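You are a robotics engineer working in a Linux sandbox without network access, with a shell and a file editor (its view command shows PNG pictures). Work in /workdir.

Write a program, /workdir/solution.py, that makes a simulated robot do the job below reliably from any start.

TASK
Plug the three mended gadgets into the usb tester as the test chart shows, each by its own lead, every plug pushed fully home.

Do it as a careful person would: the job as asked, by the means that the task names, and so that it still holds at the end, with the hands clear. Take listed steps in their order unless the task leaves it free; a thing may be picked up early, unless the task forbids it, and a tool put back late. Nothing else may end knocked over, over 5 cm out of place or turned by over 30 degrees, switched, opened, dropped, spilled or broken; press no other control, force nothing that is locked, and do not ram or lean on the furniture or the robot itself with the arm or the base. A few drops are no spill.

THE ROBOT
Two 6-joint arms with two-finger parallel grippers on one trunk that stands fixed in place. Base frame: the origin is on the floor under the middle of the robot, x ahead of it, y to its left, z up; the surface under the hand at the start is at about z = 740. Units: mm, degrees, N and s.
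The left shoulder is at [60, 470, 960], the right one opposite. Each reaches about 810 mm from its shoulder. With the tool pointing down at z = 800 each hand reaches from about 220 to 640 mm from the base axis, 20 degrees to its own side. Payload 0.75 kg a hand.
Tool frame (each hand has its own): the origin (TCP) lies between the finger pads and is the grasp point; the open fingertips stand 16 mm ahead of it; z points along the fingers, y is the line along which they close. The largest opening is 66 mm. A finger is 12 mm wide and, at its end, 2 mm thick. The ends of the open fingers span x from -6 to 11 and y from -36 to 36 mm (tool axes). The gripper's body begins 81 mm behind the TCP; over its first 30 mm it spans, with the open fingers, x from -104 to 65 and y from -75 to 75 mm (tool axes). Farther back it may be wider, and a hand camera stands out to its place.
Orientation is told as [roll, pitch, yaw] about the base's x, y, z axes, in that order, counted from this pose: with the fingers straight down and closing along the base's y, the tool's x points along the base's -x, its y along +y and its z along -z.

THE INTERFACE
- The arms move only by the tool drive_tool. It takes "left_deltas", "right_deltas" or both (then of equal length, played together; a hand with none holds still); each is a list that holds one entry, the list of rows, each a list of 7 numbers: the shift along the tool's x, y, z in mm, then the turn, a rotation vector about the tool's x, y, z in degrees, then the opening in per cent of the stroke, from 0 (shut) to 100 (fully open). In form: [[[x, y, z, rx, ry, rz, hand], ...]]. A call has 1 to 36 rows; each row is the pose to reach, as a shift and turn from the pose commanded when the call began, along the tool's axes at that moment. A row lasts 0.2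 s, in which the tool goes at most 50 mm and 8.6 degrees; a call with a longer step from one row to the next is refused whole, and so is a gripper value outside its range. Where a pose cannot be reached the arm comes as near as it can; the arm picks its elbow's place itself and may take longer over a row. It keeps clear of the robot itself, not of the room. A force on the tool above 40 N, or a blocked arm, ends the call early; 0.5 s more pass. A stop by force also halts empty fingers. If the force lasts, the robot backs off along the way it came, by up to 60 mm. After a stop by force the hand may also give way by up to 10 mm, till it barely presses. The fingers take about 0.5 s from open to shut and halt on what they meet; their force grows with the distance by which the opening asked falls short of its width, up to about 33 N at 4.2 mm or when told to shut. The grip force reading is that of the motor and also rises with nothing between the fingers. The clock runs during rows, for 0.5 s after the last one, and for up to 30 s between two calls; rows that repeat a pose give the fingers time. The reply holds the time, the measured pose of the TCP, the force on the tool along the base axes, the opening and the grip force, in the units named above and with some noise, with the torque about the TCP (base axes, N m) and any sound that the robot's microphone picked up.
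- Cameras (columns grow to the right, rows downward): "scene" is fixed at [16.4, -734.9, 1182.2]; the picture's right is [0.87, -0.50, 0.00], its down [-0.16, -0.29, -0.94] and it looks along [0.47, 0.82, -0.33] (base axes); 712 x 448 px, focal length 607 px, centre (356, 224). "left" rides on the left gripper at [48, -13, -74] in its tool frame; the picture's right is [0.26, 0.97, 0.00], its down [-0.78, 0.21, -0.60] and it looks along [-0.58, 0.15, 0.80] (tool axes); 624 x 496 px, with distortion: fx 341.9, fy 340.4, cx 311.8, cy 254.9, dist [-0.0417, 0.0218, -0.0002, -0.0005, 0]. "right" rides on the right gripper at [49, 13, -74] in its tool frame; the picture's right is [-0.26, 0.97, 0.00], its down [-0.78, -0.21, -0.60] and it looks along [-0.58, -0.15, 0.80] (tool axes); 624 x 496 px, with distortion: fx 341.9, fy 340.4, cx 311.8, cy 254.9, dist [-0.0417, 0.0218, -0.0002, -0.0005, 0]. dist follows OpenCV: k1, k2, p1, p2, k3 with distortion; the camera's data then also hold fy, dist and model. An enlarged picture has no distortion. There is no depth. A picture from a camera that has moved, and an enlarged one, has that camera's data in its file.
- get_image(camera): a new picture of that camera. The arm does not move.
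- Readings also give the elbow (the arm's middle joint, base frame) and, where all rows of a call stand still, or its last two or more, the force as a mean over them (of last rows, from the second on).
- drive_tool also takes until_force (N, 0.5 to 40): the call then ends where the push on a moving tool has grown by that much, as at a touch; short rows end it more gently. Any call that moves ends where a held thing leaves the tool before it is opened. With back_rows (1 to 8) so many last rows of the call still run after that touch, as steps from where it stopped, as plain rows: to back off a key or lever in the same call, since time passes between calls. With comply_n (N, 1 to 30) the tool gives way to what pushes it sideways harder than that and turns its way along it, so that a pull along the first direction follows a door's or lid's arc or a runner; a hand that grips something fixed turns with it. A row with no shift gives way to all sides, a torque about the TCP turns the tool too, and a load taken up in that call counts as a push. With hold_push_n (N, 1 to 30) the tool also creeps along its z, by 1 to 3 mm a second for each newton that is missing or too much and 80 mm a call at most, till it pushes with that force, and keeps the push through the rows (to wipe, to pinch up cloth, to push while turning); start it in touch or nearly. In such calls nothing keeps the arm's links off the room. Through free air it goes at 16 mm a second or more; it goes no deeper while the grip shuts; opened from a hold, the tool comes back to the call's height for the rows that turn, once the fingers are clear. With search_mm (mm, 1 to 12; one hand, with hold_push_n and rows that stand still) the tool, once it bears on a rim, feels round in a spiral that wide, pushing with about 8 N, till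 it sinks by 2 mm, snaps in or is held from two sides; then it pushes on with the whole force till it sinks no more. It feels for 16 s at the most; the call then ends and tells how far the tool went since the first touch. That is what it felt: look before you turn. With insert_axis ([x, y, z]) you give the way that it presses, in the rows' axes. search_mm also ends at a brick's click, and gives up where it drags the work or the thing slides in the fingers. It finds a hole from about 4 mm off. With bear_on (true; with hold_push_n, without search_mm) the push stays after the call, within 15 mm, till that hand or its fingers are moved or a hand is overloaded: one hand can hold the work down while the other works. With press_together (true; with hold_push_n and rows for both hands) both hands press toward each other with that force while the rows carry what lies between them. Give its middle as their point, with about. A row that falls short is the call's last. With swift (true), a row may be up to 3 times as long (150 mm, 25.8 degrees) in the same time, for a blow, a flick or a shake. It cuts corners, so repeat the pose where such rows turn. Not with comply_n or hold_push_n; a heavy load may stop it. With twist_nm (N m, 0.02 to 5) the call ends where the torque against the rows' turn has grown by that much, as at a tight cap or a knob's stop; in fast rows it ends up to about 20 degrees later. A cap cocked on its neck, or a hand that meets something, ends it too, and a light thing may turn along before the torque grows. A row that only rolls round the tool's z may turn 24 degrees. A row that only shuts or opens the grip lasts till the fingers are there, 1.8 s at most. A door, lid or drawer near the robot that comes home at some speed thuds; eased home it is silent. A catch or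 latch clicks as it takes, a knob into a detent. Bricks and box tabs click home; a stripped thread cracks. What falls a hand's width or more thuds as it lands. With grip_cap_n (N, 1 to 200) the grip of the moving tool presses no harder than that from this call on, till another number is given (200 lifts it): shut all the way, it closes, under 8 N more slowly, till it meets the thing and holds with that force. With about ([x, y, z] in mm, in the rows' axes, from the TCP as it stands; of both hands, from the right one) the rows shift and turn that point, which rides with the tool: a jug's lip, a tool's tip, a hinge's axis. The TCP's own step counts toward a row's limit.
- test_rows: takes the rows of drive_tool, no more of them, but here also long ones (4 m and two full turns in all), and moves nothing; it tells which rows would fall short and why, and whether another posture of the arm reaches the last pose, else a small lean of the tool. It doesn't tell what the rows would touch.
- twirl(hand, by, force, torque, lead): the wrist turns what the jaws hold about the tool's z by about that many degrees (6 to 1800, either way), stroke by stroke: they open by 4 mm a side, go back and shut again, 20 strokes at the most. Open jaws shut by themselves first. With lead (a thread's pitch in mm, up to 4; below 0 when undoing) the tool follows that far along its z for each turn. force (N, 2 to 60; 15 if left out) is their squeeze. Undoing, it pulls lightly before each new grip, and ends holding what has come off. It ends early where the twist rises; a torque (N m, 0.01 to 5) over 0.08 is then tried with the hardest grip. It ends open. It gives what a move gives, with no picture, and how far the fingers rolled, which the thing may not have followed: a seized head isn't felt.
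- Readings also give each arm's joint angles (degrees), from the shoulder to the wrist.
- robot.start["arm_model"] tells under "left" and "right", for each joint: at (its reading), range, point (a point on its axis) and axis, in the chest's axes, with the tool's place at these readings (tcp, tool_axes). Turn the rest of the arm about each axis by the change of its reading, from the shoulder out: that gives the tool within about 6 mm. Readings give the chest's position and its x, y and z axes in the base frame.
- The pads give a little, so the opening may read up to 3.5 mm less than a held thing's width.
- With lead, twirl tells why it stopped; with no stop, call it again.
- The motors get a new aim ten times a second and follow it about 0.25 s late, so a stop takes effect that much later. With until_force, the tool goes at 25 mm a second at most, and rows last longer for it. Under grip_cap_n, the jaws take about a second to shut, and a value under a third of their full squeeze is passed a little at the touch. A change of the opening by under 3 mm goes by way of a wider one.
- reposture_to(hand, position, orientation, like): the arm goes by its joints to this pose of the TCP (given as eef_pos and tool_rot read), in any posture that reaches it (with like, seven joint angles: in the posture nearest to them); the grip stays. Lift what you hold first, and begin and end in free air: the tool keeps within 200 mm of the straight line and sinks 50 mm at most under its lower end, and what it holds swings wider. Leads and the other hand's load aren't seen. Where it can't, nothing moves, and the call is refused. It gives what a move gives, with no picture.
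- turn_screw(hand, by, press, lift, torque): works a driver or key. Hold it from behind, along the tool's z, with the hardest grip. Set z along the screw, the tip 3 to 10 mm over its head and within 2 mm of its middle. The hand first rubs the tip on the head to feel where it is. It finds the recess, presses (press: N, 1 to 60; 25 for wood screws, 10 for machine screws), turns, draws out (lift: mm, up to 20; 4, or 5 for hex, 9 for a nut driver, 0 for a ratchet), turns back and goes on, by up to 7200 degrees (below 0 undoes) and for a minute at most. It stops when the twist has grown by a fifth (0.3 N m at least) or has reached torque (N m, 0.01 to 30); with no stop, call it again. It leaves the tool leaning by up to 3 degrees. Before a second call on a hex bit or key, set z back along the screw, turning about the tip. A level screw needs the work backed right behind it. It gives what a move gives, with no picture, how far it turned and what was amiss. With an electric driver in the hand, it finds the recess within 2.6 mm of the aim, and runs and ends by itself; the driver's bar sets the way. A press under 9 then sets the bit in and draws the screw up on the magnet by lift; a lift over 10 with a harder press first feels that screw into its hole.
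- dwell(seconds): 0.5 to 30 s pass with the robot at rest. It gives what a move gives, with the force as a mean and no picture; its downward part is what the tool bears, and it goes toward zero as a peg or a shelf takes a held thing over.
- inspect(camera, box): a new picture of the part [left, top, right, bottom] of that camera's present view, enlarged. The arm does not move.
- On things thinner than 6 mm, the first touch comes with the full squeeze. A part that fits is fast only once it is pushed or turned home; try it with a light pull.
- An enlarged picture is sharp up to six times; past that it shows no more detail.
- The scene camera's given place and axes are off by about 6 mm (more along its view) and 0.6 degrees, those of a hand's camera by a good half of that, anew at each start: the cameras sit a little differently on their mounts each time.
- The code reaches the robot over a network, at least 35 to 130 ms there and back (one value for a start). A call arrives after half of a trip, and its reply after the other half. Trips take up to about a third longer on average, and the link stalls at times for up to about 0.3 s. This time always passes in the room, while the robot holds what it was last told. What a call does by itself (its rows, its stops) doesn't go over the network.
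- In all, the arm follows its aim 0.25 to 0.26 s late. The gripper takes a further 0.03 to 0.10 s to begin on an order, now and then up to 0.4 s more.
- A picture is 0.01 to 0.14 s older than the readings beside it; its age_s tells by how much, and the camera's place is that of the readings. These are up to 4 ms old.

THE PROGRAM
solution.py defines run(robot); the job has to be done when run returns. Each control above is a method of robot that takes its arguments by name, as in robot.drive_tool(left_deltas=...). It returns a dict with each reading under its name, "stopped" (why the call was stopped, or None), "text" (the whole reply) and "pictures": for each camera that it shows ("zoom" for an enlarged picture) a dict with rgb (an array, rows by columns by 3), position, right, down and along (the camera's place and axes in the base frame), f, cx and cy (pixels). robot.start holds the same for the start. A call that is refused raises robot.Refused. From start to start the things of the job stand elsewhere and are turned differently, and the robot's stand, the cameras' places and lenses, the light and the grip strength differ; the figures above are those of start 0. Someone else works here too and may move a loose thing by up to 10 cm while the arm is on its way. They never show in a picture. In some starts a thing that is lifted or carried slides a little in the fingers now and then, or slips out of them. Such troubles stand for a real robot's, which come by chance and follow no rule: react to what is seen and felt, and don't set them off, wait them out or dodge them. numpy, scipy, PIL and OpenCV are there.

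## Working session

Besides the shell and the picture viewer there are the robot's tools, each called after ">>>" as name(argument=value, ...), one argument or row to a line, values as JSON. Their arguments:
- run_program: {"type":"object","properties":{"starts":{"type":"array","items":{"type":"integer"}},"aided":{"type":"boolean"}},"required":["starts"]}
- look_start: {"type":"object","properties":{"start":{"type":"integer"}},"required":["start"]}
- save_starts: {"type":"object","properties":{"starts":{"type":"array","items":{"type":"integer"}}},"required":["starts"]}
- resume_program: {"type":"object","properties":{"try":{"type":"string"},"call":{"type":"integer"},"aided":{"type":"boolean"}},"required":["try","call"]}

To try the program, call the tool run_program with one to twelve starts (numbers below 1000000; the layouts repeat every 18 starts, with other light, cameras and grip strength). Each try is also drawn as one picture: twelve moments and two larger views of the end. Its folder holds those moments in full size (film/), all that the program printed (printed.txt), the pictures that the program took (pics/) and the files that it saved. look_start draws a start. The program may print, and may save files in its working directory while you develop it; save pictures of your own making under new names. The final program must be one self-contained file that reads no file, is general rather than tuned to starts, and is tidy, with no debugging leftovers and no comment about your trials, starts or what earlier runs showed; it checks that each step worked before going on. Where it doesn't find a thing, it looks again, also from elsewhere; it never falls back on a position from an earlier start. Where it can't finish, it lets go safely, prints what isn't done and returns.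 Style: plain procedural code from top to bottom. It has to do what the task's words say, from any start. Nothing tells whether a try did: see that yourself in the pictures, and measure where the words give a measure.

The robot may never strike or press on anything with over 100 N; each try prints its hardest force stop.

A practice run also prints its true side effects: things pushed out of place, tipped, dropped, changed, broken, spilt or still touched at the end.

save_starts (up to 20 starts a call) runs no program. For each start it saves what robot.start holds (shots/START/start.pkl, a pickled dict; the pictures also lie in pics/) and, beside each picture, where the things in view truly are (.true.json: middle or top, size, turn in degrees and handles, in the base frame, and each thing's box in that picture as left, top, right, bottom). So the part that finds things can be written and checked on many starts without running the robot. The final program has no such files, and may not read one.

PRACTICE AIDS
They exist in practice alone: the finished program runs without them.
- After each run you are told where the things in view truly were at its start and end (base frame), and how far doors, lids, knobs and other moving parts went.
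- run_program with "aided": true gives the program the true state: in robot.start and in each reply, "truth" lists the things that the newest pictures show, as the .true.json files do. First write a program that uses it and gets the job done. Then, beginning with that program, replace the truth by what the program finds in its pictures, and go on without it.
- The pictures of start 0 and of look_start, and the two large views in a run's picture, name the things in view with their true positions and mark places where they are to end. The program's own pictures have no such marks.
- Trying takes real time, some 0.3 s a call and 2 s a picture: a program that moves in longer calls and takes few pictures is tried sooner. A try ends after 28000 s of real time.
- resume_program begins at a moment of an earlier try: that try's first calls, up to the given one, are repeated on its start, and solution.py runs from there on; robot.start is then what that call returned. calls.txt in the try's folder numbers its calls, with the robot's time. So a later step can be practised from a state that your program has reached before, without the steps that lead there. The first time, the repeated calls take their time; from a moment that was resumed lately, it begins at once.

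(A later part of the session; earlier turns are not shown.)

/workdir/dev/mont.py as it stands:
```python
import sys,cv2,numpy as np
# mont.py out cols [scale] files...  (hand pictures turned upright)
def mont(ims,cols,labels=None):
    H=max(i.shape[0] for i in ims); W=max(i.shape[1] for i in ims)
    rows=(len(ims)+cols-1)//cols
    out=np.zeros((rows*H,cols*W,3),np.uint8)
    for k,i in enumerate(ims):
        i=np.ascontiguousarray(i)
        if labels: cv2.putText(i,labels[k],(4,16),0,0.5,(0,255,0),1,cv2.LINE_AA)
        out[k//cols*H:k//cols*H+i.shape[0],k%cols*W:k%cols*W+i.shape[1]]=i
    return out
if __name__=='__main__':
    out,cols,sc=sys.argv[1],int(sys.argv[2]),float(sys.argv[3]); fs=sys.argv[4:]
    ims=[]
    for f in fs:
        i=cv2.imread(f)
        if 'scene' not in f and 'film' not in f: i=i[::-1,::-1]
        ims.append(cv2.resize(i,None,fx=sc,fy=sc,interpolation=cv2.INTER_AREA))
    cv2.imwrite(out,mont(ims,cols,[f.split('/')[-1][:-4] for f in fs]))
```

```bash
cd /workdir && cat runs/008_start1/log.txt | cut -c1-210
```

```text
[3]   look left 0.61 270 [ 1.91 -2.59  3.23  0.89 -4.21  3.  ]
[3]   mount left 0.9249124 [ 4.62 -1.56 -2.53]
[3]   saw black usb 0.85 [-36.16 207.09   5.47  -0.    -0.01  89.57] truth [-36. 206.   5.] 90 tilt 90 [752.0, 763.0]
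[3]   saw orange usb 0.89 [-86.34 201.86   5.47  -0.08  -0.    89.95] truth [-86. 202.   5.] 90 tilt 90 [752.0, 763.0]
[3]   saw white small 0.93 [-136.55  216.62    5.      0.06   -0.     90.21] truth [-136.  215.    5.] 90 tilt 90 [752.0, 762.0]
[6]   look right 0.62 269 [-0.14  0.4  -1.18 -0.47  0.65 -1.35]
[6]   mount right 0.9234862 [-6.34 -0.11 -2.22]
[6]   saw black round 0.77 [ -35.98 -186.75    5.98    0.     -0.01  -89.43] truth [ -34. -187.    6.] -90 tilt 90 [752.0, 764.0]
[6]   saw black round 0.67 [-32.38 -38.88   6.    -0.01  -0.   -98.  ] truth [ -34. -187.    6.] -90 tilt 90 [752.0, 764.0]
[6]   saw black usb 0.6 [-13.2   14.45   5.51   0.     0.    73.25] truth [-36. 206.   5.] 90 tilt 90 [752.0, 763.0]
[6]   saw black round 0.59 [ -39.09  -67.22    6.03    0.04   -0.01 -106.45] truth [ -34. -187.    6.] -90 tilt 90 [752.0, 764.0]
[6]   saw black usb 0.5 [ -26.45  -23.68    5.51    0.01    0.   -117.81] truth [-36. 206.   5.] 90 tilt 90 [752.0, 763.0]
[6]   saw black usb 0.5 [ -19.1    -5.48    5.52    0.02    0.03 -104.58] truth [-36. 206.   5.] 90 tilt 90 [752.0, 763.0]
[6]   saw orange small 0.78 [ -86.42 -221.69    4.99   -0.      0.01  -90.61] truth [ -83. -220.    5.] -90 tilt 90 [752.0, 762.0]
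[6]   saw white usb 0.88 [-136.39 -176.45    5.49   -0.     -0.05  -90.01] truth [-133. -177.    5.] -90 tilt 90 [752.0, 763.0]
[8]   look right 0.62 217 [ 0.4  -0.14  0.21 -0.44 -0.3  -0.82]
[8]   saw black round 0.82 [ -36.24 -186.56    6.     -0.04    0.01  -90.07] truth [ -34. -187.    6.] -90 tilt 90 [752.0, 764.0]
[8]   saw orange small 0.8 [ -86.22 -221.52    5.      0.05    0.    -89.53] truth [ -83. -220.    5.] -90 tilt 90 [752.0, 762.0]
[8] DIRECT black zapper right -30.0 530.56 493.72
[11]   look right 0.65 161 [ 0.12  0.9  -1.69  0.03  0.84 -1.6 ]
[11]   close 0.58 [ -36.19 -187.19    5.85   -0.21    0.16  -90.32] truth [ -34. -187.    6.] -90 tilt 90 [752.0, 764.0] bias [0.81 2.06 1.64]
[12]   down [ 2.37  1.34  2.5  -0.25 -0.1  -0.06]
[14]   look right 0.69 146 [ 0.08  0.92 -1.77  0.07  0.94 -1.67]
[14]   gripped 11.0 0.531922 [ 0.26  0.24 -2.05  0.24  0.26 -0.09]
[18]   look right 0.61 166 [ 0.17  0.19 -0.04 -0.38 -0.29 -0.69]
[18]   standoff zapper slip [ 0.36 -0.12 -0.08 -0.04 -0.35  0.06] 0.5941437 mouth [  55.   -104.9    33.45] 0 bias [ 1.22  0.44  1.24  0.17 -0.15 -0.05] tip [-23.22  -2.25  -1.95   0.27   0.26   0.15]
[21]   look right 0.54 147 [ 0.28  0.13  0.14 -0.75 -0.33 -0.3 ]
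[21]   poke [ 1.27  1.17  0.09 -0.3   0.2  -0.26] [ 0.99  0.9  -0.73] mouth [  55.   -104.9    33.45] 0 [-5.23, -4.57, 2.2]
[23]   look right 0.54 146 [ 0.25  0.15  0.09 -0.79 -0.33 -0.29]
[23]   poke [ 0.94  0.38  0.1  -0.1  -0.03  0.12] [ 0.16  0.15 -0.35] mouth [  55.   -104.9    33.45] 0 [-6.03, -5.51, 1.92]
[24]   push [  56.55 -104.56   32.94   -0.14    0.13    0.19] [-7.59, -6.19, 2.17] None
[25]   push [  57.94 -104.17   32.79   -0.14    0.22    0.19] [-9.08, -7.29, 3.31] None
[26]   push [  59.42 -104.32   32.94   -0.23    0.32    0.14] [-11.58, -8.73, 5.12] None
[27]   push [  60.41 -103.88   32.79   -0.4     0.42    0.13] [-13.58, -10.53, 6.55] None
[28]   push [  61.08 -103.85   32.79   -0.58    0.62    0.12] [-15.11, -11.03, 6.82] None
[29]   push [  65.11 -103.98   32.74   -0.59    0.51    0.02] [-13.32, -9.51, 6.53] snap
[32] DONE black zapper 61.8
[35]   look left 0.59 215 [ 1.12 -2.32  3.55  0.7  -4.77  2.33]
[35]   saw black usb 0.83 [-35.92 206.78   5.49   0.02   0.01  90.61] truth [-37. 206.   5.] 91 tilt 90 [752.0, 763.0]
[35]   saw orange usb 0.94 [-86.31 201.65   5.47  -0.05  -0.01  90.39] truth [-87. 202.   5.] 90 tilt 90 [752.0, 763.0]
[35] DIRECT black port B left -30.0 511.71 520.85
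[38]   look left 0.52 163 [ 1.17 -1.29  2.42  1.85 -4.3   2.22]
[38]   close 0.85 [-35.53 207.32   5.27   0.05   0.5   90.4 ] truth [-37. 206.   5.] 91 tilt 90 [752.0, 763.0] bias [ 1.67 -0.44  0.52]
[39]   down [-0.31 -2.61 -0.25  0.43  0.53 -0.05]
[41]   look left 0.48 147 [ 1.18 -1.21  2.38  1.78 -4.23  2.3 ]
[41]   gripped 14.9 0.627754 [ 0.04  0.24  0.13 -0.5   0.1  -0.02]
[45]   look left 0.5 184 [ 1.19 -1.57  2.86  0.08 -3.72  3.4 ]
[45]   standoff port B slip [ 0.89  0.01 -0.56 -0.02  1.04 -0.08] 0.51161134 mouth [55.   62.05 33.45] 0 bias [ 2.8   0.09  2.21 -0.1  -0.36  0.  ] tip [-17.47   3.84   1.43   0.83  -0.68   0.28]
[48]   look left 0.48 154 [ 1.13 -1.77  3.34 -0.18 -4.07  3.62]
[48]   poke [ 0.84 -1.13  0.16  0.09  0.26  0.09] [ 0.13 -2.   -0.05] mouth [54.99 62.21 33.45] 0.4600777 [-8.17, 8.15, 2.86]
[50]   look left 0.48 156 [ 1.14 -1.78  3.34 -0.2  -4.07  3.64]
[50]   poke [ 0.83 -1.23  0.19  0.04  0.09 -0.06] [ 0.1  -1.22 -0.21] mouth [55.   62.22 33.45] 0.47871852 [-9.11, 8.95, 3.63]
[52]   look left 0.48 150 [ 1.12 -1.81  3.41 -0.23 -4.1   3.65]
[52]   poke [ 1.05  0.2   0.21 -0.18  0.2  -0.08] [ 0.42 -0.14  0.  ] mouth [55.01 61.95 33.45] 0.36109838 [-7.65, 7.6, 2.55]
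[53]   push [56.03 61.53 33.34 -0.1   0.23 -0.15] [-9.61, 8.36, 3.66] None
[54]   push [56.5  61.21 33.38  0.1   0.38 -0.25] [-12.19, 10.56, 4.61] None
[55]   push [58.22 61.23 33.17  0.29  0.45 -0.15] [-15.24, 12.78, 7.37] None
[56]   push [59.46 60.67 33.12  0.48  0.6  -0.04] [-17.26, 14.48, 8.59] None
[57]   push [61.34 60.85 33.15  0.49  0.59  0.06] [-15.79, 13.03, 8.31] None
[58]   push [63.71 60.48 33.12  0.41  0.57 -0.08] [-18.06, 14.93, 8.9] snap
[61] DONE black port B 116.6
[64]   look right 0.64 204 [ 0.49 -0.13  0.15 -0.46 -0.13 -0.65]
[64]   saw orange small 0.82 [ -86.67 -221.97    4.98    0.02    0.    -90.78] truth [ -84. -221.    5.] -90 tilt 90 [752.0, 762.0]
[64] DIRECT orange battery right -30.0 471.56 410.91
[67]   look right 0.73 145 [ 0.05  0.54 -0.99  0.16  0.32 -1.59]
[67]   close 0.61 [ -86.54 -222.27    4.84   -0.12    0.16  -90.25] truth [ -84. -221.    5.] -90 tilt 90 [752.0, 762.0] bias [1.49 2.01 0.25]
[68]   down [ 2.45  0.25  0.44 -0.41  0.28 -0.2 ]
[70]   look right 0.73 139 [ 0.02  0.6  -1.15  0.17  0.51 -1.65]
[70]   gripped 11.7 0.5979229 [ 0.28 -0.26 -0.69  0.06  0.39  0.2 ]
[74]   look right 0.56 101 [ 0.13  0.34 -0.25 -0.24 -0.09 -0.81]
[74]   standoff battery slip [ 0.52 -0.02 -0.5  -0.05 -0.57 -0.01] 0.63892907 mouth [  55.   -225.9    33.45] 0 bias [ 1.79 -1.49 -0.13 -0.11 -0.1   0.11] tip [-23.56   0.97  -0.97   0.39   0.35  -0.12]
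[77]   look right 0.5 91 [ 0.22  0.28  0.06 -1.06 -0.37  0.05]
[77]   poke [ 0.63  0.74 -0.46 -0.34  0.26  0.12] [ 0.49  0.36 -1.27] mouth [  55.   -225.9    33.45] 0 [-9.15, -4.19, 4.23]
[78]   push [  55.54 -225.17   32.03   -0.29    0.31    0.29] [-11.87, -5.28, 6.33] None
[79]   push [  57.14 -224.98   31.79   -0.47    0.41    0.18] [-13.67, -6.44, 7.74] None
[80]   push [  57.92 -225.39   31.71   -0.65    0.6     0.07] [-17.13, -7.74, 8.81] None
[81]   push [  61.43 -225.35   31.6    -0.57    0.6     0.12] [-14.71, -6.67, 8.25] snap
[84] DONE orange battery 157.6
[87]   look left 0.6 256 [ 1.34 -2.2   3.12  0.88 -4.56  2.33]
[87]   saw orange usb 0.78 [-90.71 128.88   5.46  -0.13   0.    86.  ] truth [-90. 129.   5.] 86 tilt 90 [752.0, 763.0]
[87]   saw white small 0.95 [-136.62  216.53    5.     -0.01   -0.02   90.16] truth [-137.  215.    5.] 90 tilt 90 [752.0, 762.0]
[87] DIRECT orange port C left -35.0 544.71 553.0
[90]   look left 0.62 196 [ 1.26 -1.12  1.86  2.28 -3.97  2.37]
[90]   close 0.84 [-90.59 130.39   5.33   0.03   0.5   85.89] truth [-90. 129.   5.] 86 tilt 90 [752.0, 763.0] bias [ 0.52 -0.58  0.76]
[91]   down [ 0.89 -1.09  0.68  0.47  0.28  0.12]
[93]   look left 0.51 156 [ 1.3  -1.02  1.75  2.21 -3.89  2.34]
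[93]   gripped 14.8 0.49667558 [ 0.21  0.72 -0.22 -0.02 -0.23 -0.31]
[97]   look left 0.43 168 [ 1.2  -1.61  2.92  0.26 -3.42  3.46]
[97]   standoff port C slip [-0.33 -0.11  0.57  0.02 -0.46  0.06] 0.676472 mouth [55.    9.8  33.45] 0 bias [ 2.46  0.66  2.12 -0.27 -0.33  0.05] tip [-16.86   6.42   1.44   1.34  -0.83   0.33]
[100]   look left 0.44 157 [ 1.17 -1.96  3.68 -0.17 -3.79  3.84]
[100]   poke [ 1.61  0.11 -0.48 -0.08 -0.05  0.09] [ 0.7  -1.36 -1.36] mouth [55.    9.8  33.45] 0.32846034 [-7.61, 8.98, 1.96]
[101]   push [56.38  9.5  32.55  0.26  0.16 -0.05] [-10.17, 11.37, 3.45] None
[102]   push [57.18  9.49 32.4   0.45  0.32 -0.03] [-12.3, 12.94, 4.06] None
[103]   push [58.36  9.13 32.46  0.47  0.49 -0.02] [-13.87, 14.42, 5.09] None
[104]   push [60.32  8.55 32.29  0.65  0.54 -0.  ] [-16.07, 16.56, 6.61] None
[105]   push [60.89  8.35 32.37  0.74  0.62  0.06] [-17.75, 17.6, 7.09] None
[106]   push [63.05  7.96 32.03  0.91  0.58  0.07] [-18.67, 18.05, 7.75] None
[107]   push [65.63  7.81 32.35  0.76  0.67  0.07] [-18.62, 17.39, 7.96] snap
[110] DONE orange port C 203.4
[112]   look left 0.63 261 [ 1.61 -2.05  2.63  0.93 -4.31  2.55]
[112]   saw white small 0.92 [-136.86  216.56    4.99   -0.01   -0.02   90.18] truth [-137.  215.    5.] 90 tilt 90 [752.0, 762.0]
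[112] DIRECT white night light left -30.0 438.19 406.23
[115]   look left 0.78 133 [ 1.62 -0.89  1.48  2.21 -4.14  2.07]
[115]   close 0.89 [-136.76  217.29    4.94   -0.02    0.1    89.92] truth [-137.  215.    5.] 90 tilt 90 [752.0, 762.0] bias [ 1.88 -0.41 -0.93]
[116]   down [-0.06 -0.53 -0.63  0.18  0.53 -0.17]
[118]   look left 0.78 138 [ 1.67 -0.71  1.22  2.23 -3.87  2.04]
[118]   gripped 11.6 0.49148855 [-0.84  0.32  1.29 -0.28 -0.19 -0.09]
[122]   look left 0.5 121 [ 1.19 -1.32  2.69 -1.2  -3.45  4.5 ]
[122]   standoff night light slip [ 0.4  -0.03  0.01 -0.   -0.04  0.05] 0.54835004 mouth [ 55.   228.2   33.45] 0 bias [ 3.65  2.69  1.    0.5  -0.31  0.07] tip [-21.53   8.34  -0.06   0.88  -0.36   0.15]
[125]   look left 0.49 118 [ 1.13 -1.45  3.07 -2.07 -3.79  5.35]
[125]   poke [ 0.65 -0.1   0.03 -0.1   0.06 -0.06] [ 0.07 -1.07 -0.45] mouth [ 55.   228.2   33.45] 0.0 [-9.14, 3.87, 3.74]
[126]   push [ 56.35 227.57  33.18   0.13   0.16  -0.17] [-12.23, 4.79, 5.31] None
[127]   push [ 56.96 227.21  32.8    0.13   0.16  -0.27] [-14.31, 5.65, 7.29] None
[128]   push [ 57.96 227.06  32.97   0.27   0.38  -0.19] [-16.18, 6.8, 7.87] None
[129]   push [ 61.01 226.76  32.65   0.38   0.34  -0.14] [-16.65, 6.34, 8.23] snap
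[132] DONE white night light 242.3
[135]   look right 0.58 248 [ 0.4  -0.22  0.26 -0.25 -0.17 -0.91]
[135]   saw white usb 0.85 [-136.36  -86.28    5.5     0.06   -0.01  -95.71] truth [-135.  -86.    5.] -95 tilt 90 [752.0, 763.0]
[135] DIRECT white port A left -30.0 520.99 481.57
[139]   look left 0.55 160 [ 0.97 -1.41  2.38  1.33 -4.96  1.  ]
[139]   close 0.74 [-136.7   -89.57    5.58   -0.13   -0.04  -95.8 ] truth [-135.  -86.    5.] -95 tilt 90 [752.0, 763.0] bias [ 0.73 -3.07  3.39]
[140]   down [ 2.04 -1.67  3.63  0.21 -0.05  0.17]
[142]   look left 0.57 139 [ 0.92 -1.52  2.62  1.53 -5.05  0.79]
[142]   gripped 15.0 0.34795654 [-1.88  0.39 -3.44  0.48 -0.36 -0.14]
[146]   look left 0.42 147 [ 1.31 -1.45  2.77 -0.35 -3.67  3.8 ]
[146]   standoff port A slip [-1.96  0.01 -0.13 -0.06  0.04 -0.12] 0.69583344 mouth [ 55.   114.3   33.45] 0 bias [ 2.63  1.44  0.8   0.03 -0.5  -0.04] tip [-20.46   3.29  -0.12   0.68  -0.23   1.81]
[149]   look left 0.37 120 [ 1.28 -1.8   3.61 -1.35 -4.33  4.68]
[149]   poke [ 0.59  0.41 -0.01 -0.03 -0.24 -0.21] [-0.15 -1.94 -0.97] mouth [ 54.88 113.51  33.44] 0.46486637 [-6.88, 4.66, 2.1]
[150]   push [ 55.83 113.65  32.9    0.15  -0.14  -0.21] [-8.6, 6.18, 2.58] None
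[151]   push [ 56.49 113.11  33.     0.26  -0.07  -0.35] [-10.7, 7.51, 3.75] None
[152]   push [ 57.73 112.77  32.97   0.46   0.07  -0.34] [-13.18, 8.6, 4.93] None
[153]   push [ 58.72 112.41  32.96   0.57   0.14  -0.28] [-15.87, 10.72, 6.95] None
[154]   push [ 60.96 112.19  33.06   0.6    0.29  -0.26] [-16.76, 10.61, 7.9] None
[155]   push [ 63.59 111.86  32.92   0.61   0.27  -0.15] [-18.02, 11.44, 8.22] snap
[158] DONE white port A 295.5
[159] END 298.7 361.81 33.36
```

View /workdir/runs/008_start1/film.png

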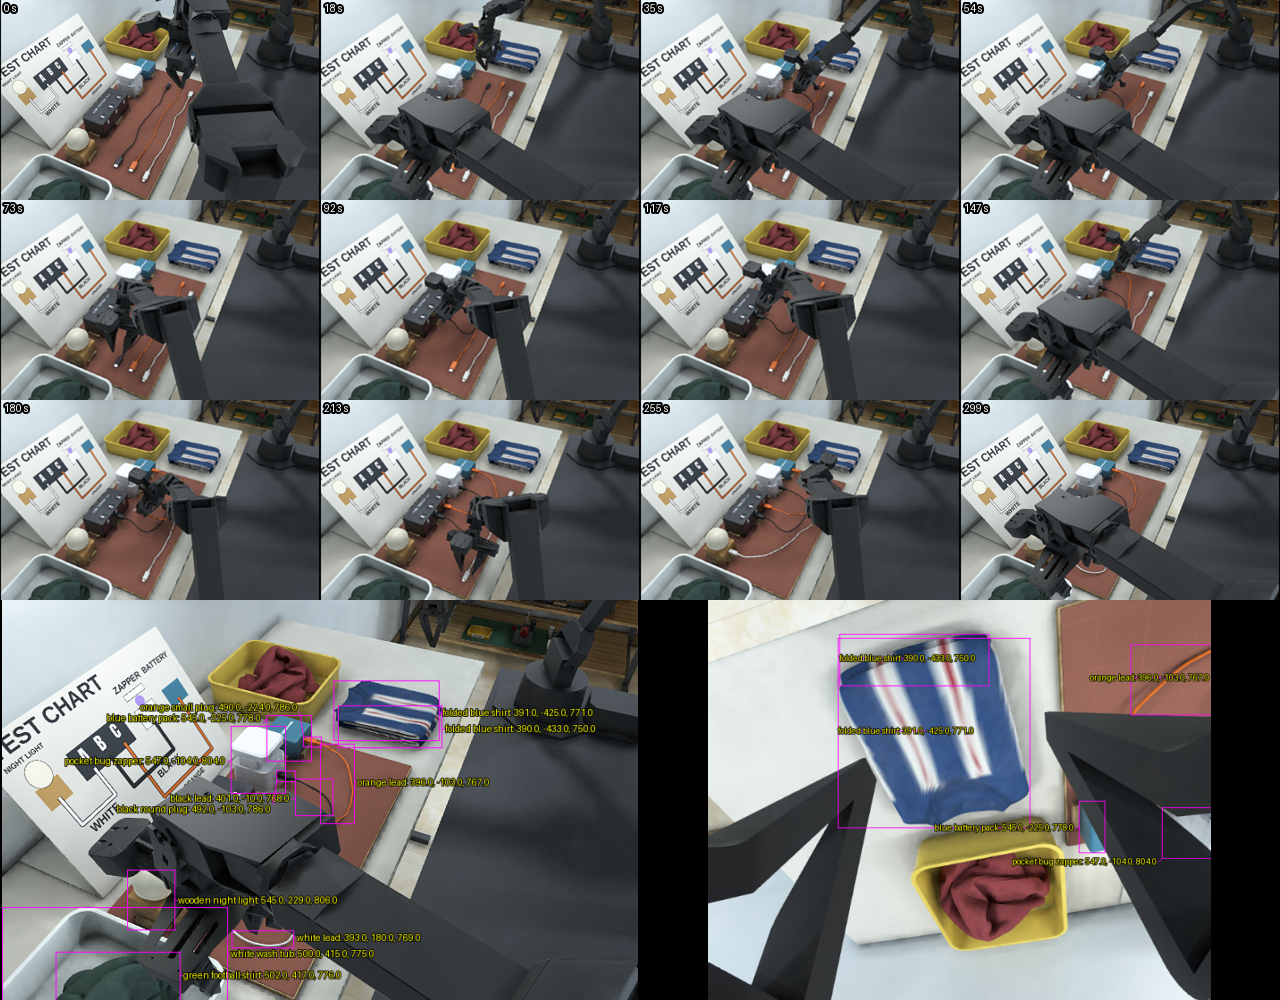

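```bash
cd /workdir && grep -v -E "look (left|right)|  push" runs/008_start4/log.txt | cut -c1-200 | sed 's/  */ /g; s/ tilt 90//'
```

```text
[3] mount right 0.7773074 [ 3. -1.06 -4.03]
[3] saw orange usb 0.9 [-86.34 201.65 5.46 -0.09 -0.01 90.32] truth [-85. 202. 5.] 90 [752.0, 763.0]
[5] saw black round 0.61 [ -36.18 -187.04 6. -0.01 -0.01 -89.92] truth [ -36. -187. 6.] -90 [752.0, 764.0]
[5] saw orange small 0.79 [ -86.44 -221.97 4.98 0.02 0.02 -90.36] truth [ -85. -221. 5.] -90 [752.0, 762.0]
[5] saw white usb 0.86 [-136.38 -176.64 5.49 -0.03 -0.04 -90.1 ] truth [-136. -176. 5.] -90 [752.0, 763.0]
[8] mount left 0.943328 [-2.25 3.67 -3.14]
[8] saw black usb 0.83 [-36.15 206.48 5.52 -0. -0. 89.83] truth [-35. 206. 5.] 90 [752.0, 763.0]
[8] saw black round 0.65 [ 1.52 42.88 6.04 0.03 -0.02 -72.92] truth [ -36. -187. 6.] -90 [752.0, 764.0]
[8] saw orange usb 0.94 [-86.25 201.75 5.46 -0.15 -0.04 90.13] truth [-85. 202. 5.] 90 [752.0, 763.0]
[8] DIRECT black zapper right -30.0 564.91 363.44
[12] close 0.0 False truth [ -36. -187. 6.] -90 [752.0, 764.0] bias [0.02 2.24 3.69]
[12] TROUBLE the black round plug doesn't lie where it was seen
[18] saw black round 0.78 [ -36.59 -186.46 5.99 -0.01 0.05 -89.63] truth [ -36. -187. 6.] -90 [752.0, 764.0]
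[18] DIRECT black zapper right -30.0 399.68 363.44
[21] close 0.72 [ -36.13 -187.06 5.78 -0.17 0.36 -90.14] truth [ -36. -187. 6.] -90 [752.0, 764.0] bias [2.51 2.5 0.5 ]
[22] down [ 2. 0.59 1.29 -0.67 0.03 -0.05]
[24] gripped 11.1 0.49708423 [-0.43 -0.46 -0.91 0.06 0.55 0.19]
[28] standoff zapper slip [ 1.87 0.01 -0.96 -0.01 -3.71 0.05] 0.50775254 mouth [ 55. -104.9 33.45] 0 bias [ 1.03 2.63 1.55 0.69 -0.43 0.02] tip [-24.51 -5. -3.65 -0.11 0.94 0.07
[31] poke [ 1.8 0.19 -0.67 -0.09 0.06 -0.17] [ 2.8 -1.63 -0.72] mouth [ 55. -104.9 33.45] 0 [-5.49, -2.87, 0.86]
[40] DONE black zapper 79.8
[43] saw black usb 0.78 [-35.88 206.6 5.51 0.03 -0. 90.36] truth [-35. 206. 5.] 90 [752.0, 763.0]
[43] saw orange small 0.62 [-84.75 201.75 5. -0.01 -0.01 -89.88] truth [ -85. -221. 5.] -90 [752.0, 762.0]
[43] DIRECT black port B right -30.0 527.46 478.61
[47] close 0.81 [-36.06 207.36 5.27 -0.09 0.65 91.12] truth [-35. 206. 5.] 90 [752.0, 763.0] bias [-1.38 5.29 7.67]
[48] down [-0.6 -0.68 -0.85 -0.46 0.07 -0.07]
[50] gripped 15.0 0.64279217 [ 0. -0.21 0.78 0.11 -0.94 0.03]
[54] standoff port B slip [-0.04 -0.04 -0.4 0.03 1. 0.12] 0.44476607 mouth [54.85 61.85 33.44] 0.9790418 bias [ 0.3 3.65 5.04 0.96 -0.28 0.22] tip [-13.77 2.21 -2.28 -0.07 -1.06 -0.
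[57] poke [ 0.65 0.1 0.41 0.16 0.09 -0.01] [ 0.75 -0.28 0.13] mouth [54.83 61.86 33.44] 0.37001583 [-6.06, -6.55, 1.36]
[67] DONE black port B 131.4
[69] saw orange small 0.82 [ -86.65 -221.77 4.97 0.05 0. -90.81] truth [ -85. -221. 5.] -90 [752.0, 762.0]
[69] DIRECT orange battery right -20.0 321.12 344.53
[72] close 0.88 [ -86.49 -221.97 4.83 -0.15 0.16 -90.04] truth [ -85. -221. 5.] -90 [752.0, 762.0] bias [ 0.71 2.54 -0.44]
[73] down [ 0.66 0.77 -0.01 -0.31 -0.22 0.24]
[75] gripped 11.9 0.53646123 [ 0.69 -0.3 -0.46 -0.12 0.47 0.07]
[79] standoff battery slip [ 1.69 -0.23 -1.2 -0.05 -2.29 0.17] 0.6377181 mouth [ 55. -225.9 33.45] 0 bias [ 2.92 -0.26 1.67 0.29 -0.58 0.12] tip [-23.26 4.03 -2.42 0.55 0.58 0. 
[82] poke [ 1.36 0.83 -0.11 0.01 0.09 -0.23] [ 0.8 0.31 -0.72] mouth [ 54.39 -225.71 33.44] 0.45144528 [-8.15, -0.57, 2.63]
[84] poke [ 1.31 0.14 -0.19 0.36 0.09 0.32] [ 1.21 -0.11 -0.37] mouth [ 54.24 -226. 33.43] 0.5092331 [-7.74, -0.66, 2.19]
[92] DONE orange battery 178.2
[95] saw orange usb 0.84 [-90.38 127.07 5.47 -0.15 -0.02 87.89] truth [-88. 128. 5.] 88 [752.0, 763.0]
[95] DIRECT orange port C right -30.0 428.58 439.01
[99] close 0.79 [-90.36 129.37 5.32 -0.06 0.51 87.43] truth [-88. 128. 5.] 88 [752.0, 763.0] bias [1.23 3.62 4.72]
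[100] down [ 1.56 -3.23 -0.72 -0.68 0.14 -0.17]
[102] gripped 14.8 0.5718792 [ 1.62 -0.52 0.57 0.08 -0.51 0.12]
[106] standoff port C slip [-0.17 0.03 0.56 0.04 -2.5 0.06] 0.43489215 mouth [54.96 10.64 33.44] 0.978735 bias [ 1.86 3.17 2.77 0.76 -0.35 -0. ] tip [-15.86 3.52 0.18 0.33 -1.03 0.
[109] poke [ 1.54 0.33 -0.2 -0.17 -0.05 -0.4 ] [ 1.94 -0.25 -0.73] mouth [54.96 10.64 33.44] 0.31604928 [-8.31, -6.29, 3.88]
[118] DONE orange port C 237.8
[129] saw white small 0.94 [-136.72 216.6 5.01 0.1 -0. 89.7 ] truth [-136. 216. 5.] 90 [752.0, 762.0]
[129] DIRECT white night light left -30.0 573.38 512.46
[132] close 0.86 [-136.66 216.88 5.01 -0.06 0.01 89.41] truth [-136. 216. 5.] 90 [752.0, 762.0] bias [-0.53 1.63 -2.43]
[133] down [ 1.07 0.26 -0.14 -0.59 -0.37 -0.1 ]
[135] gripped 12.0 0.5906318 [-3.02 0.13 0.03 0.11 -0.18 0.07]
[139] standoff night light slip [ 1.47 0.11 -1.39 -0.02 -6.29 -0.07] 0.6837583 mouth [ 55. 228.2 33.45] 0 bias [ 1.7 0.55 -1.1 -0.02 -0.09 -0.24] tip [-32.59 3.9 -4.56 -0.77 1.82 -0.
[142] poke [ 1.02 -1.83 -0.07 0.15 0.02 0.16] [-0.53 -0.89 -1.19] mouth [ 54.81 228.2 33.45] 0.50211054 [-7.23, 7.06, 1.53]
[144] poke [ 0.94 1.24 0.04 0.08 0.36 -0.21] [ 0.94 0.42 -0.63] mouth [ 54.97 227.3 33.45] 0.4962665 [-6.86, 6.18, 2.32]
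[146] poke [ 0.44 -0.35 0.09 -0.49 0.17 -0.38] [ 0.03 -0.23 -0.42] mouth [ 54.9 227.3 33.45] 0.48814955 [-6.94, 6.53, 2.13]
[155] standoff night light slip [-0.3 -0.02 -0.12 -0.07 -3. -0.02] 0.7419999 mouth [ 54.9 227.3 33.45] 0 bias [ 2.03 0.25 -0.33 0.2 -0.02 0.1 ] tip [-19.76 0.88 0.41 -0.43 0.24 -0.
[158] poke [ 1.19 -1.39 -0.3 0.47 0.51 0.22] [-0.08 -0.51 -1.55] mouth [ 54.7 227.3 33.44] 0.48546502 [-8.43, 7.99, 1.9]
[160] poke [ 0.69 0.41 -0.23 -0.33 0.19 0.11] [ 0.65 0.19 -0.76] mouth [ 54.77 227.3 33.44] 0.4603065 [-7.04, 6.52, 1.92]
[169] DONE white night light 340.2
[172] saw white usb 0.84 [-135.7 -86.41 5.49 -0.02 -0.03 -96.87] truth [-135. -86. 5.] -97 [752.0, 763.0]
[172] DIRECT white port A right -30.0 408.54 520.45
[175] close 0.74 [-136.08 -89.8 5.58 0.12 -0.01 -96.81] truth [-135. -86. 5.] -97 [752.0, 763.0] bias [-0.27 1.99 0.79]
[176] down [ 0.1 -0.8 -0.14 -0.78 0.06 0.29]
[178] gripped 15.0 0.28404307 [-3.11 -0.32 0. -0.3 0.77 0.02]
[182] standoff port A slip [-1.01 -0.05 -0.16 0.02 -2.42 0.01] 0.49140698 mouth [ 55. 114.3 33.45] 0 bias [ 0.36 4.73 7.23 1.11 -0.42 0.17] tip [-26.66 -2.7 -8.58 -0.54 0.72 0.17]
[185] poke [ 0.56 1.08 0.35 -0.08 -0.14 0.06] [ 1.41 0.36 -0.19] mouth [ 55.5 114.3 33.47] 0.48720846 [-6.86, -8.02, 1.32]
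[187] poke [ 0.75 -0.93 0.35 0.1 -0. 0.05] [0.87 0.1 0.04] mouth [ 55.65 115.41 33.47] 0.400651 [-6.97, -8.13, 1.91]
[189] poke [ 0.91 0.63 -0.49 0.06 0.18 0.28] [ 0.59 1.46 -0.29] mouth [ 55.26 116.21 33.45] 0.46918985 [-7.23, -8.33, 1.82]
[202] standoff port A slip [-1.23 -0.07 0.56 0.02 -3.84 0.11] 0.49190092 mouth [ 55.26 116.21 33.45] 0 bias [ 0.48 4.48 6.18 0.95 -0.16 0.15] tip [-18.3 -4.95 -6.27 -0.99 0.23 -0.19]
[205] poke [-0.17 1.3 0.75 -0.31 0.22 0.01] [0.82 0.53 0.16] mouth [ 55.25 116.21 33.45] 0.47141925 [-7.2, -8.35, 1.2]
[207] poke [ 0.31 0.26 -1.77 0.23 0.03 0.12] [-0.33 0.6 -1.98] mouth [ 54.68 116.23 33.45] 0.50280577 [-7.84, -8.66, 1.47]
[209] poke [ 0.09 -1.66 0.36 -0.08 -0.1 -0.3 ] [ 0.74 -1.44 0.31] mouth [ 55.24 116.44 33.46] 0.46416625 [-6.66, -7.91, 1.69]
[211] poke [-0.39 0.59 -0.59 -0.19 0.26 0.11] [-0.06 1.24 -0.61] mouth [ 55.49 116.87 33.46] 0.86021405 [-8.45, -8.92, 1.99]
[226] standoff port A slip [ 0.09 -0. -0.78 0.01 1.85 0.01] 0.52866286 mouth [ 55.49 116.87 33.46] 0 bias [-0.73 5.13 6.66 1.33 -0.35 0.23] tip [-17.21 -5.62 -6.98 -1.29 0.24 -0.15]
[229] poke [ 0. -0.99 -0.36 0.13 0.15 -0.03] [ 0.21 0.67 -0.59] mouth [ 55.3 118.53 33.45] 0.42026627 [-8.08, -8.77, 1.71]
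[231] poke [-0.1 2.66 -0.27 0.14 -0.15 -0.01] [-0.06 2.7 -0.35] mouth [ 55.28 118.53 33.45] 0.43498552 [-7.29, -8.72, 1.48]
[233] poke [-0.06 -0.9 0.18 -0.05 0.06 -0.01] [0.11 0.16 0.29] mouth [ 55.26 119.65 33.44] 0.44685072 [-7.61, -8.58, 1.91]
[235] poke [-0.12 -0.91 -0.18 0.08 -0.15 0.38] [ 0.09 0.45 -0.22] mouth [ 55.34 120.84 33.44] 0.4224851 [-7.35, -8.21, 1.53]
[237] poke [-0.96 1.96 -1.24 -0.22 -0.02 0.19] [ 0.07 2.23 -1.28] mouth [ 55.94 120.84 33.45] 0.82611126 [-7.63, -8.67, 1.52]
[251] standoff port A slip [-0.16 0.01 -1.24 -0.02 -0.86 0.07] 0.5487581 mouth [ 55.94 120.84 33.45] 0 bias [-1.2 6.17 6.48 1.05 -0.22 0.18] tip [-16.63 -6.6 -6.65 -1.02 0.36 -0.17]
[254] poke [-0.69 2.07 -1.9 0.04 0.53 0.27] [-0.42 1.89 -2.18] mouth [ 55.63 120.84 33.43] 0.6289291 [-7.81, -8.75, 1.28]
[256] poke [-0.9 -1.11 -0.16 -0.18 -0.25 0.04] [-0.72 0.19 -0.53] mouth [ 55.85 122.11 33.43] 0.77297914 [-7.84, -8.75, 1.63]
[258] poke [-0.86 -0.88 -0.21 -0.08 0.22 0. ] [-0.78 1.53 -0.44] mouth [ 55.76 124.16 33.41] 0.6448344 [-8.06, -9.07, 1.74]
[260] poke [-0.87 1.56 -0.19 0.02 -0.05 0.01] [-0.99 2. -0.52] mouth [ 55.74 124.16 33.4 ] 0.71829855 [-8.59, -9.36, 1.43]
[262] poke [-1.03 -0.8 -0.09 -0.11 -0.14 -0.16] [-0.83 0.91 -0.2 ] mouth [ 55.92 125.82 33.4 ] 0.51402134 [-8.72, -9.18, 1.59]
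[277] standoff port A slip [-0.06 0.16 -0.36 -0.01 -1.44 -0.25] 0.61247027 mouth [ 55.92 125.82 33.4 ] 0 bias [-1.8 5.22 6.27 1.26 -0.17 0.12] tip [-16.18 -5.76 -6.31 -1.26 0.21 -0.04]
[280] poke [-3.6 -0.98 -1.19 0.25 0.43 0.15] [-0.4 1.12 -1.51] mouth [ 58.6 127.84 33.46] 0.73548853 [-8.05, -9.53, 1.48]
[282] poke [-4.71 3.57 -0.92 -0.4 -0.08 0.24] [-3.27 3.63 -1.16] mouth [ 59.6 127.84 33.48] 0.5328664 [-9.71, -9.55, 1.69]
[284] poke [-4.8 -0.03 -0.62 -0.09 0.52 -0. ] [-4.69 1.65 -0.6 ] mouth [ 59.77 129.5 33.47] 0.7018855 [-10.36, -9.95, 1.9]
[297] standoff port A slip [-0.12 0.16 -0.39 0. -1.57 -0.23] 0.6278819 mouth [ 59.77 129.5 33.47] 0 bias [-1.75 5.09 6.69 1.01 -0.12 0.04] tip [-15.95 -5.36 -6.87 -0.97 0.22 -0.05]
[300] poke [-5.31 3.2 -1.61 -0.22 0.82 0.36] [-3.86 3. -1.98] mouth [ 60.45 129.5 33.49] 0.38480914 [-9.84, -9.92, 1.73]
[302] poke [-5.09 -0.18 -1.73 -0.25 0.28 -0.1 ] [-5.43 1.14 -1.76] mouth [ 60.27 130.58 33.48] 0.44317564 [-11.21, -10.28, 1.92]
[304] poke [-5.08 1.43 0.62 -0.07 -0.01 -0.03] [-5.22 1.66 0.64] mouth [ 60.27 130.58 33.48] 0.30626684 [-11.04, -10.55, 1.44]
[306] poke [-6.3 0.07 -0.6 0.13 -0.22 -0.07] [-5.41 0.78 -0.54] mouth [ 61.5 131.35 33.52] 0.46310043 [-10.59, -10.2, 1.82]
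[316] TROUBLE the white usb plug doesn't go into its socket
[329] saw white usb 0.7 [-46.03 138.19 5.48 0.02 0.01 4.68] truth [-44. 138. 5.] 4 [752.0, 763.0]
[329] DIRECT white port A right -30.0 489.87 520.45
[332] close 0.82 [-45.84 137.86 5.45 -0.07 -0.05 4.16] truth [-44. 138. 5.] 4 [752.0, 763.0] bias [-1.88 4.22 4.79]
[333] down [ 2.22 -1.61 -0.56 -1.22 0.19 0.2 ]
[335] gripped 14.6 0.44234845 [-2.01 -0.31 0.62 1.03 0.19 0.12]
[339] standoff port A slip [-0.05 -0.06 0.58 0.02 -1.83 0.03] 0.46995342 mouth [ 55. 114.3 33.45] 0 bias [-1.79 4.42 5.38 1.35 -0.18 0.16] tip [-15.6 -3.18 -4.61 -1.09 0.19 0.05]
[342] poke [-0.13 1.6 0.1 0.27 0.22 0.12] [ 0.67 1.64 -0.27] mouth [ 55.82 114.3 33.48] 0.4905464 [-7.42, -8.62, 2.41]
[344] poke [ 0.49 -0.48 -0.86 -0.17 0.07 0.06] [ 0.51 0.02 -0.86] mouth [ 55.82 114.7 33.48] 0.41070196 [-7.68, -8.89, 2.27]
[346] poke [ 0.21 -0.62 -0.48 0.04 -0.1 0.03] [ 0.14 -0.29 -0.65] mouth [ 55.84 114.98 33.47] 0.4247816 [-7.36, -8.73, 1.84]
[356] DONE white port A 840.6
[357] END 844.3 1440.45 189.34
```

```bash
cd /workdir && grep -E "^\[(1[4-6][0-9]|1[89][0-9]|20[0-1]|34[0-9]|35[0-9])\]" runs/008_start4/log.txt | grep -E "push|TEXT|look" | cut -c1-200 | sed 's/  */ /g'; ls runs/008_start4/pics | tr '\n' ' '; ls runs/008_start4 runs/008_start4/film
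```

```text
[142] look left 0.48 91 [ 0.45 3.11 -5.53 -0.35 3.57 -0.82]
[144] look left 0.48 90 [ 0.55 3.13 -5.52 -0.62 3.68 -0.53]
[146] look left 0.49 94 [ 0.56 3.15 -5.58 -0.58 3.77 -0.54]
[147] push [ 55.59 226.62 32.83 -0.22 0.38 -0.34] [-8.73, 7.36, 3.28] None
[148] push [ 55.86 226.52 32.7 -0.04 0.49 -0.15] [-12.86, 10.16, 6.07] None
[149] push [ 56.34 226.13 32.64 0.04 0.6 -0.11] [-13.5, 11.14, 6.34] None
[150] push [ 56.4 226.08 32.51 0.31 0.92 -0.1 ] [-17.28, 14.08, 8.71] None
[151] push [ 56.36 226.12 32.32 0.49 1.14 -0.22] [-19.49, 16.0, 10.53] None
[152] push [ 56.52 225.9 31.16 0.76 1.46 -0.2 ] [-20.81, 16.97, 10.87] None
[155] look left 0.57 98 [ 0.4 2.89 -5.03 -0.29 3.29 -0.84]
[158] look left 0.49 90 [ 0.54 3.11 -5.52 -0.63 3.58 -0.41]
[160] look left 0.51 93 [ 0.57 3.1 -5.49 -0.74 3.65 -0.32]
[161] push [ 55.57 227.36 32.58 -0.15 0.11 0.06] [-8.12, 7.36, 1.99] None
[162] push [ 56.39 226.82 32.47 -0.07 0.34 -0.11] [-10.15, 8.84, 3.01] None
[163] push [ 56.58 226.77 32.44 0.12 0.44 -0.04] [-12.02, 9.91, 4.51] None
[164] push [ 57.39 226.53 32.55 0.3 0.66 -0.07] [-15.34, 12.94, 7.59] None
[165] push [ 57.94 226.81 32.36 0.48 0.88 -0.2 ] [-17.61, 14.4, 9.17] None
[166] push [ 60.4 227.34 32.05 0.66 1.09 -0.03] [-16.79, 13.44, 8.48] snap
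[182] look right 0.38 130 [-0.48 -0.24 1.53 -3.86 0.43 -4.41]
[185] look right 0.35 121 [-0.36 -0.22 1.55 -4.14 0.37 -4.12]
[187] look right 0.36 123 [-0.32 -0.26 1.56 -4.18 0.47 -4.05]
[189] look right 0.37 124 [-0.38 -0.36 1.74 -4.1 0.24 -4.14]
[190] push [ 56.35 117.05 32.57 -0.2 0.31 0.37] [-9.19, -10.0, 2.81] None
[191] push [ 56.36 117.21 31.39 -0.44 0.53 0.3 ] [-11.67, -11.5, 4.24] None
[192] push [ 56.54 117.25 31.18 -0.6 0.76 0.38] [-13.3, -13.3, 4.67] None
[193] push [ 56.5 118.95 29.76 -0.5 0.94 0.41] [-14.3, -12.67, 4.85] None
[194] push [ 56.56 121.53 28.32 -0.49 1.15 0.68] [-14.2, -11.2, 3.05] None
[195] push [ 56.94 122.92 27.2 -0.57 1.36 0.81] [-15.2, -11.22, 2.6] None
[196] push [ 56.92 124.34 26.24 -0.56 1.46 0.89] [-17.25, -12.82, 3.61] None
[197] push [ 57.12 125.36 25.78 -0.65 1.57 1.02] [-19.11, -13.72, 4.41] None
[198] push [ 57.34 125.82 25.73 -0.82 1.69 1.1 ] [-20.65, -15.17, 5.61] None
[199] push [ 57.44 126.75 25.83 -0.9 1.89 1.12] [-21.86, -15.98, 6.47] None
[342] look right 0.36 124 [-0.21 -0.76 2.53 -4.15 -0.07 -3.95]
[344] look right 0.36 123 [-0.22 -0.77 2.59 -4.12 -0.14 -3.95]
[346] look right 0.36 125 [-0.21 -0.76 2.53 -4.11 -0.1 -3.96]
[347] push [ 57.02 115.57 32.75 -0.04 -0.06 0.01] [-9.45, -9.82, 3.35] None
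[348] push [ 57.56 115.73 32.67 -0.29 0.16 -0.07] [-12.33, -12.44, 4.4] None
[349] push [ 58.09 115.69 32.59 -0.38 0.16 -0.13] [-14.04, -13.43, 6.15] None
[350] push [ 60.02 115.27 32.7 -0.63 0.38 -0.22] [-16.7, -15.91, 7.51] None
[351] push [ 60.21 115.34 32.45 -0.72 0.49 -0.18] [-17.91, -16.93, 8.27] None
[352] push [ 61.62 115.39 32.4 -0.8 0.59 -0.26] [-19.05, -17.36, 9.85] None
[353] push [ 65.13 115.46 32.53 -0.81 0.69 -0.4 ] [-19.17, -18.25, 9.16] snap
000_left.json 000_left.png 000_right.json 000_right.png 000_scene.json 000_scene.png 004_right.json 004_right.png 007_right.json 007_right.png 011_left.json 011_left.png 016_right.json 016_right.png 019_right.json 019_right.png 021_right.json 021_right.png 023_right.json 023_right.png 027_right.json 027_right.png 031_right.json 031_right.png 032_zoom.json 032_zoom.png 036_right.json 036_right.png 037_zoom.json 037_zoom.png 040_right.json 040_right.png 055_left.json 055_left.png 060_right.json 060_right.png 064_right.json 064_right.png 065_zoom.json 065_zoom.png 069_right.json 069_right.png 070_zoom.json 070_zoom.png 073_right.json 073_right.png 087_right.json 087_right.png 091_right.json 091_right.png 094_right.json 094_right.png 095_zoom.json 095_zoom.png 099_right.json 099_right.png 100_zoom.json 100_zoom.png 103_right.json 103_right.png 105_right.json 105_right.png 118_left.json 118_left.png 123_right.json 123_right.png 127_right.json 127_right.png 128_zoom.json 128_zoom.png 131_right.json 131_right.png 132_zoom.json 132_zoom.png 135_right.json 135_right.png 149_left.json 149_left.png 152_right.json 152_right.png 154_right.json 154_right.png 158_left.json 158_left.png 161_left.json 161_left.png 165_left.json 165_left.png 166_zoom.json 166_zoom.png 169_left.json 169_left.png 170_zoom.json 170_zoom.png 173_left.json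 173_left.png 175_left.json 175_left.png 177_left.json 177_left.png 187_left.json 187_left.png 188_zoom.json 188_zoom.png 191_left.json 191_left.png 193_left.json 193_left.png 206_right.json 206_right.png 209_right.json 209_right.png 213_right.json 213_right.png 214_zoom.json 214_zoom.png 217_right.json 217_right.png 218_zoom.json 218_zoom.png 221_right.json 221_right.png 223_right.json 223_right.png 226_right.json 226_right.png 240_right.json 240_right.png 241_zoom.json 241_zoom.png 243_right.json 243_right.png 246_right.json 246_right.png 248_right.json 248_right.png 250_right.json 250_right.png 266_right.json 266_right.png 267_zoom.json 267_zoom.png 270_right.json 270_right.png 272_right.json 272_right.png 275_right.json 275_right.png 277_right.json 277_right.png 279_right.json 279_right.png 294_right.json 294_right.png 295_zoom.json 295_zoom.png 298_right.json 298_right.png 300_right.json 300_right.png 302_right.json 302_right.png 304_right.json 304_right.png 307_right.json 307_right.png 322_right.json 322_right.png 323_zoom.json 323_zoom.png 325_right.json 325_right.png 328_right.json 328_right.png 330_right.json 330_right.png 343_right.json 343_right.png 344_zoom.json 344_zoom.png 347_right.json 347_right.png 349_right.json 349_right.png 351_right.json 351_right.png 353_right.json 353_right.png 369_right.json 369_right.png 371_right.json 371_right.png 373_right.json 373_right.png 375_right.json 375_right.png 377_right.json 377_right.png 380_right.json 380_right.png 383_right.json 383_right.png 384_zoom.json 384_zoom.png 387_right.json 387_right.png 388_zoom.json 388_zoom.png 391_right.json 391_right.png 393_right.json 393_right.png 395_right.json 395_right.png runs/008_start4:
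calls.txt
film
film.png
log.pkl
log.txt
pics
printed.txt
solution.py

runs/008_start4/film:
00_0s.png
01_30s.png
02_72s.png
03_99s.png
04_152s.png
05_188s.png
06_270s.png
07_338s.png
08_484s.png
09_608s.png
10_801s.png
11_844s.png
```

View /workdir/runs/008_start4/film.png

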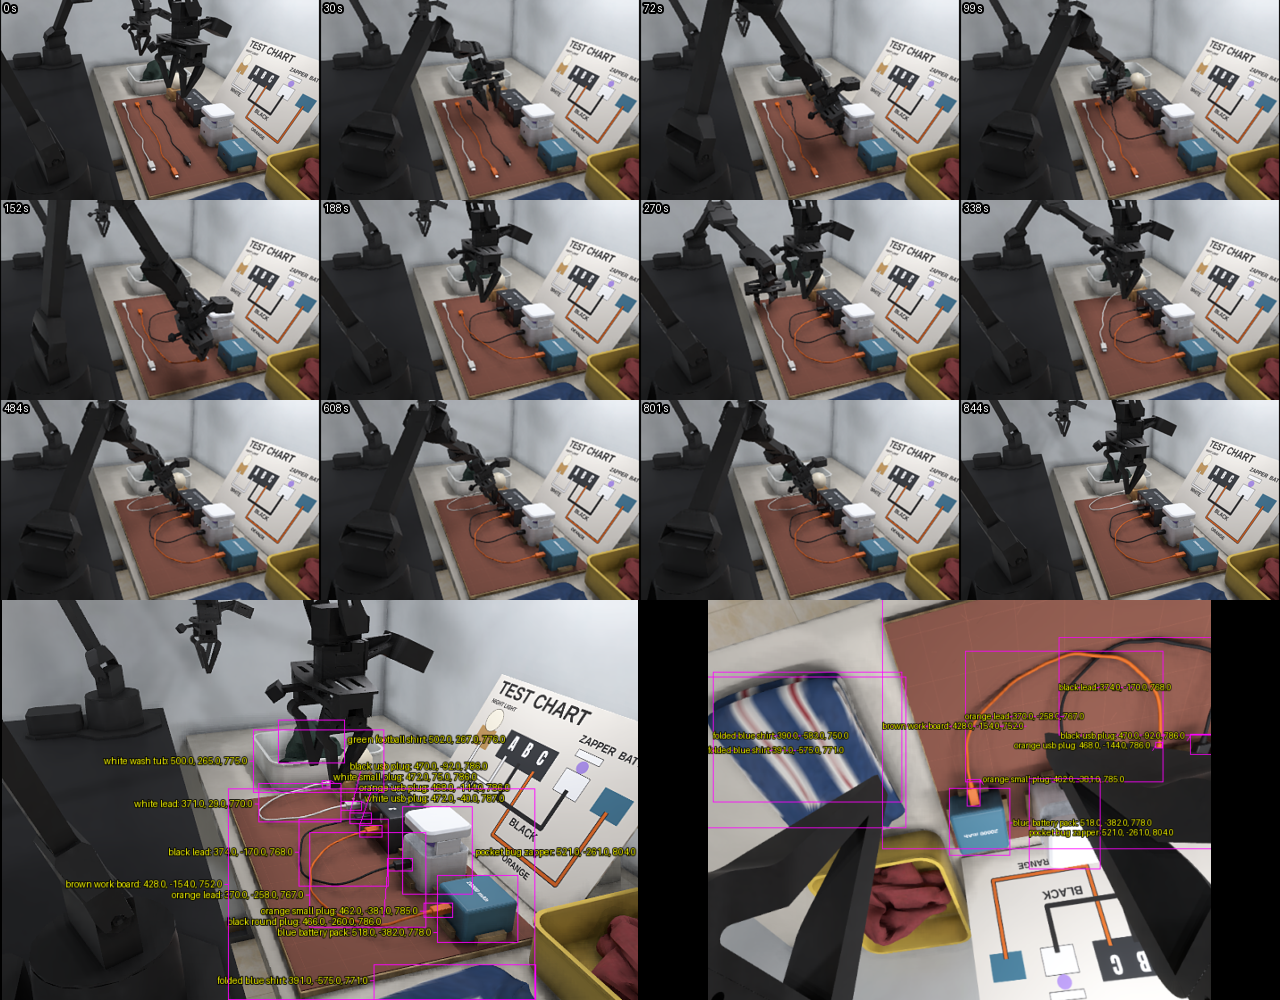

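```bash
cd /workdir && P=runs/008_start4/pics; python3 dev/mont.py v/a.png 3 0.68 $P/217_right.png $P/218_zoom.png $P/221_right.png $P/169_left.png $P/170_zoom.png $P/173_left.png $P/387_right.png $P/388_zoom.png $P/395_right.png
```

```text
(no output)
```

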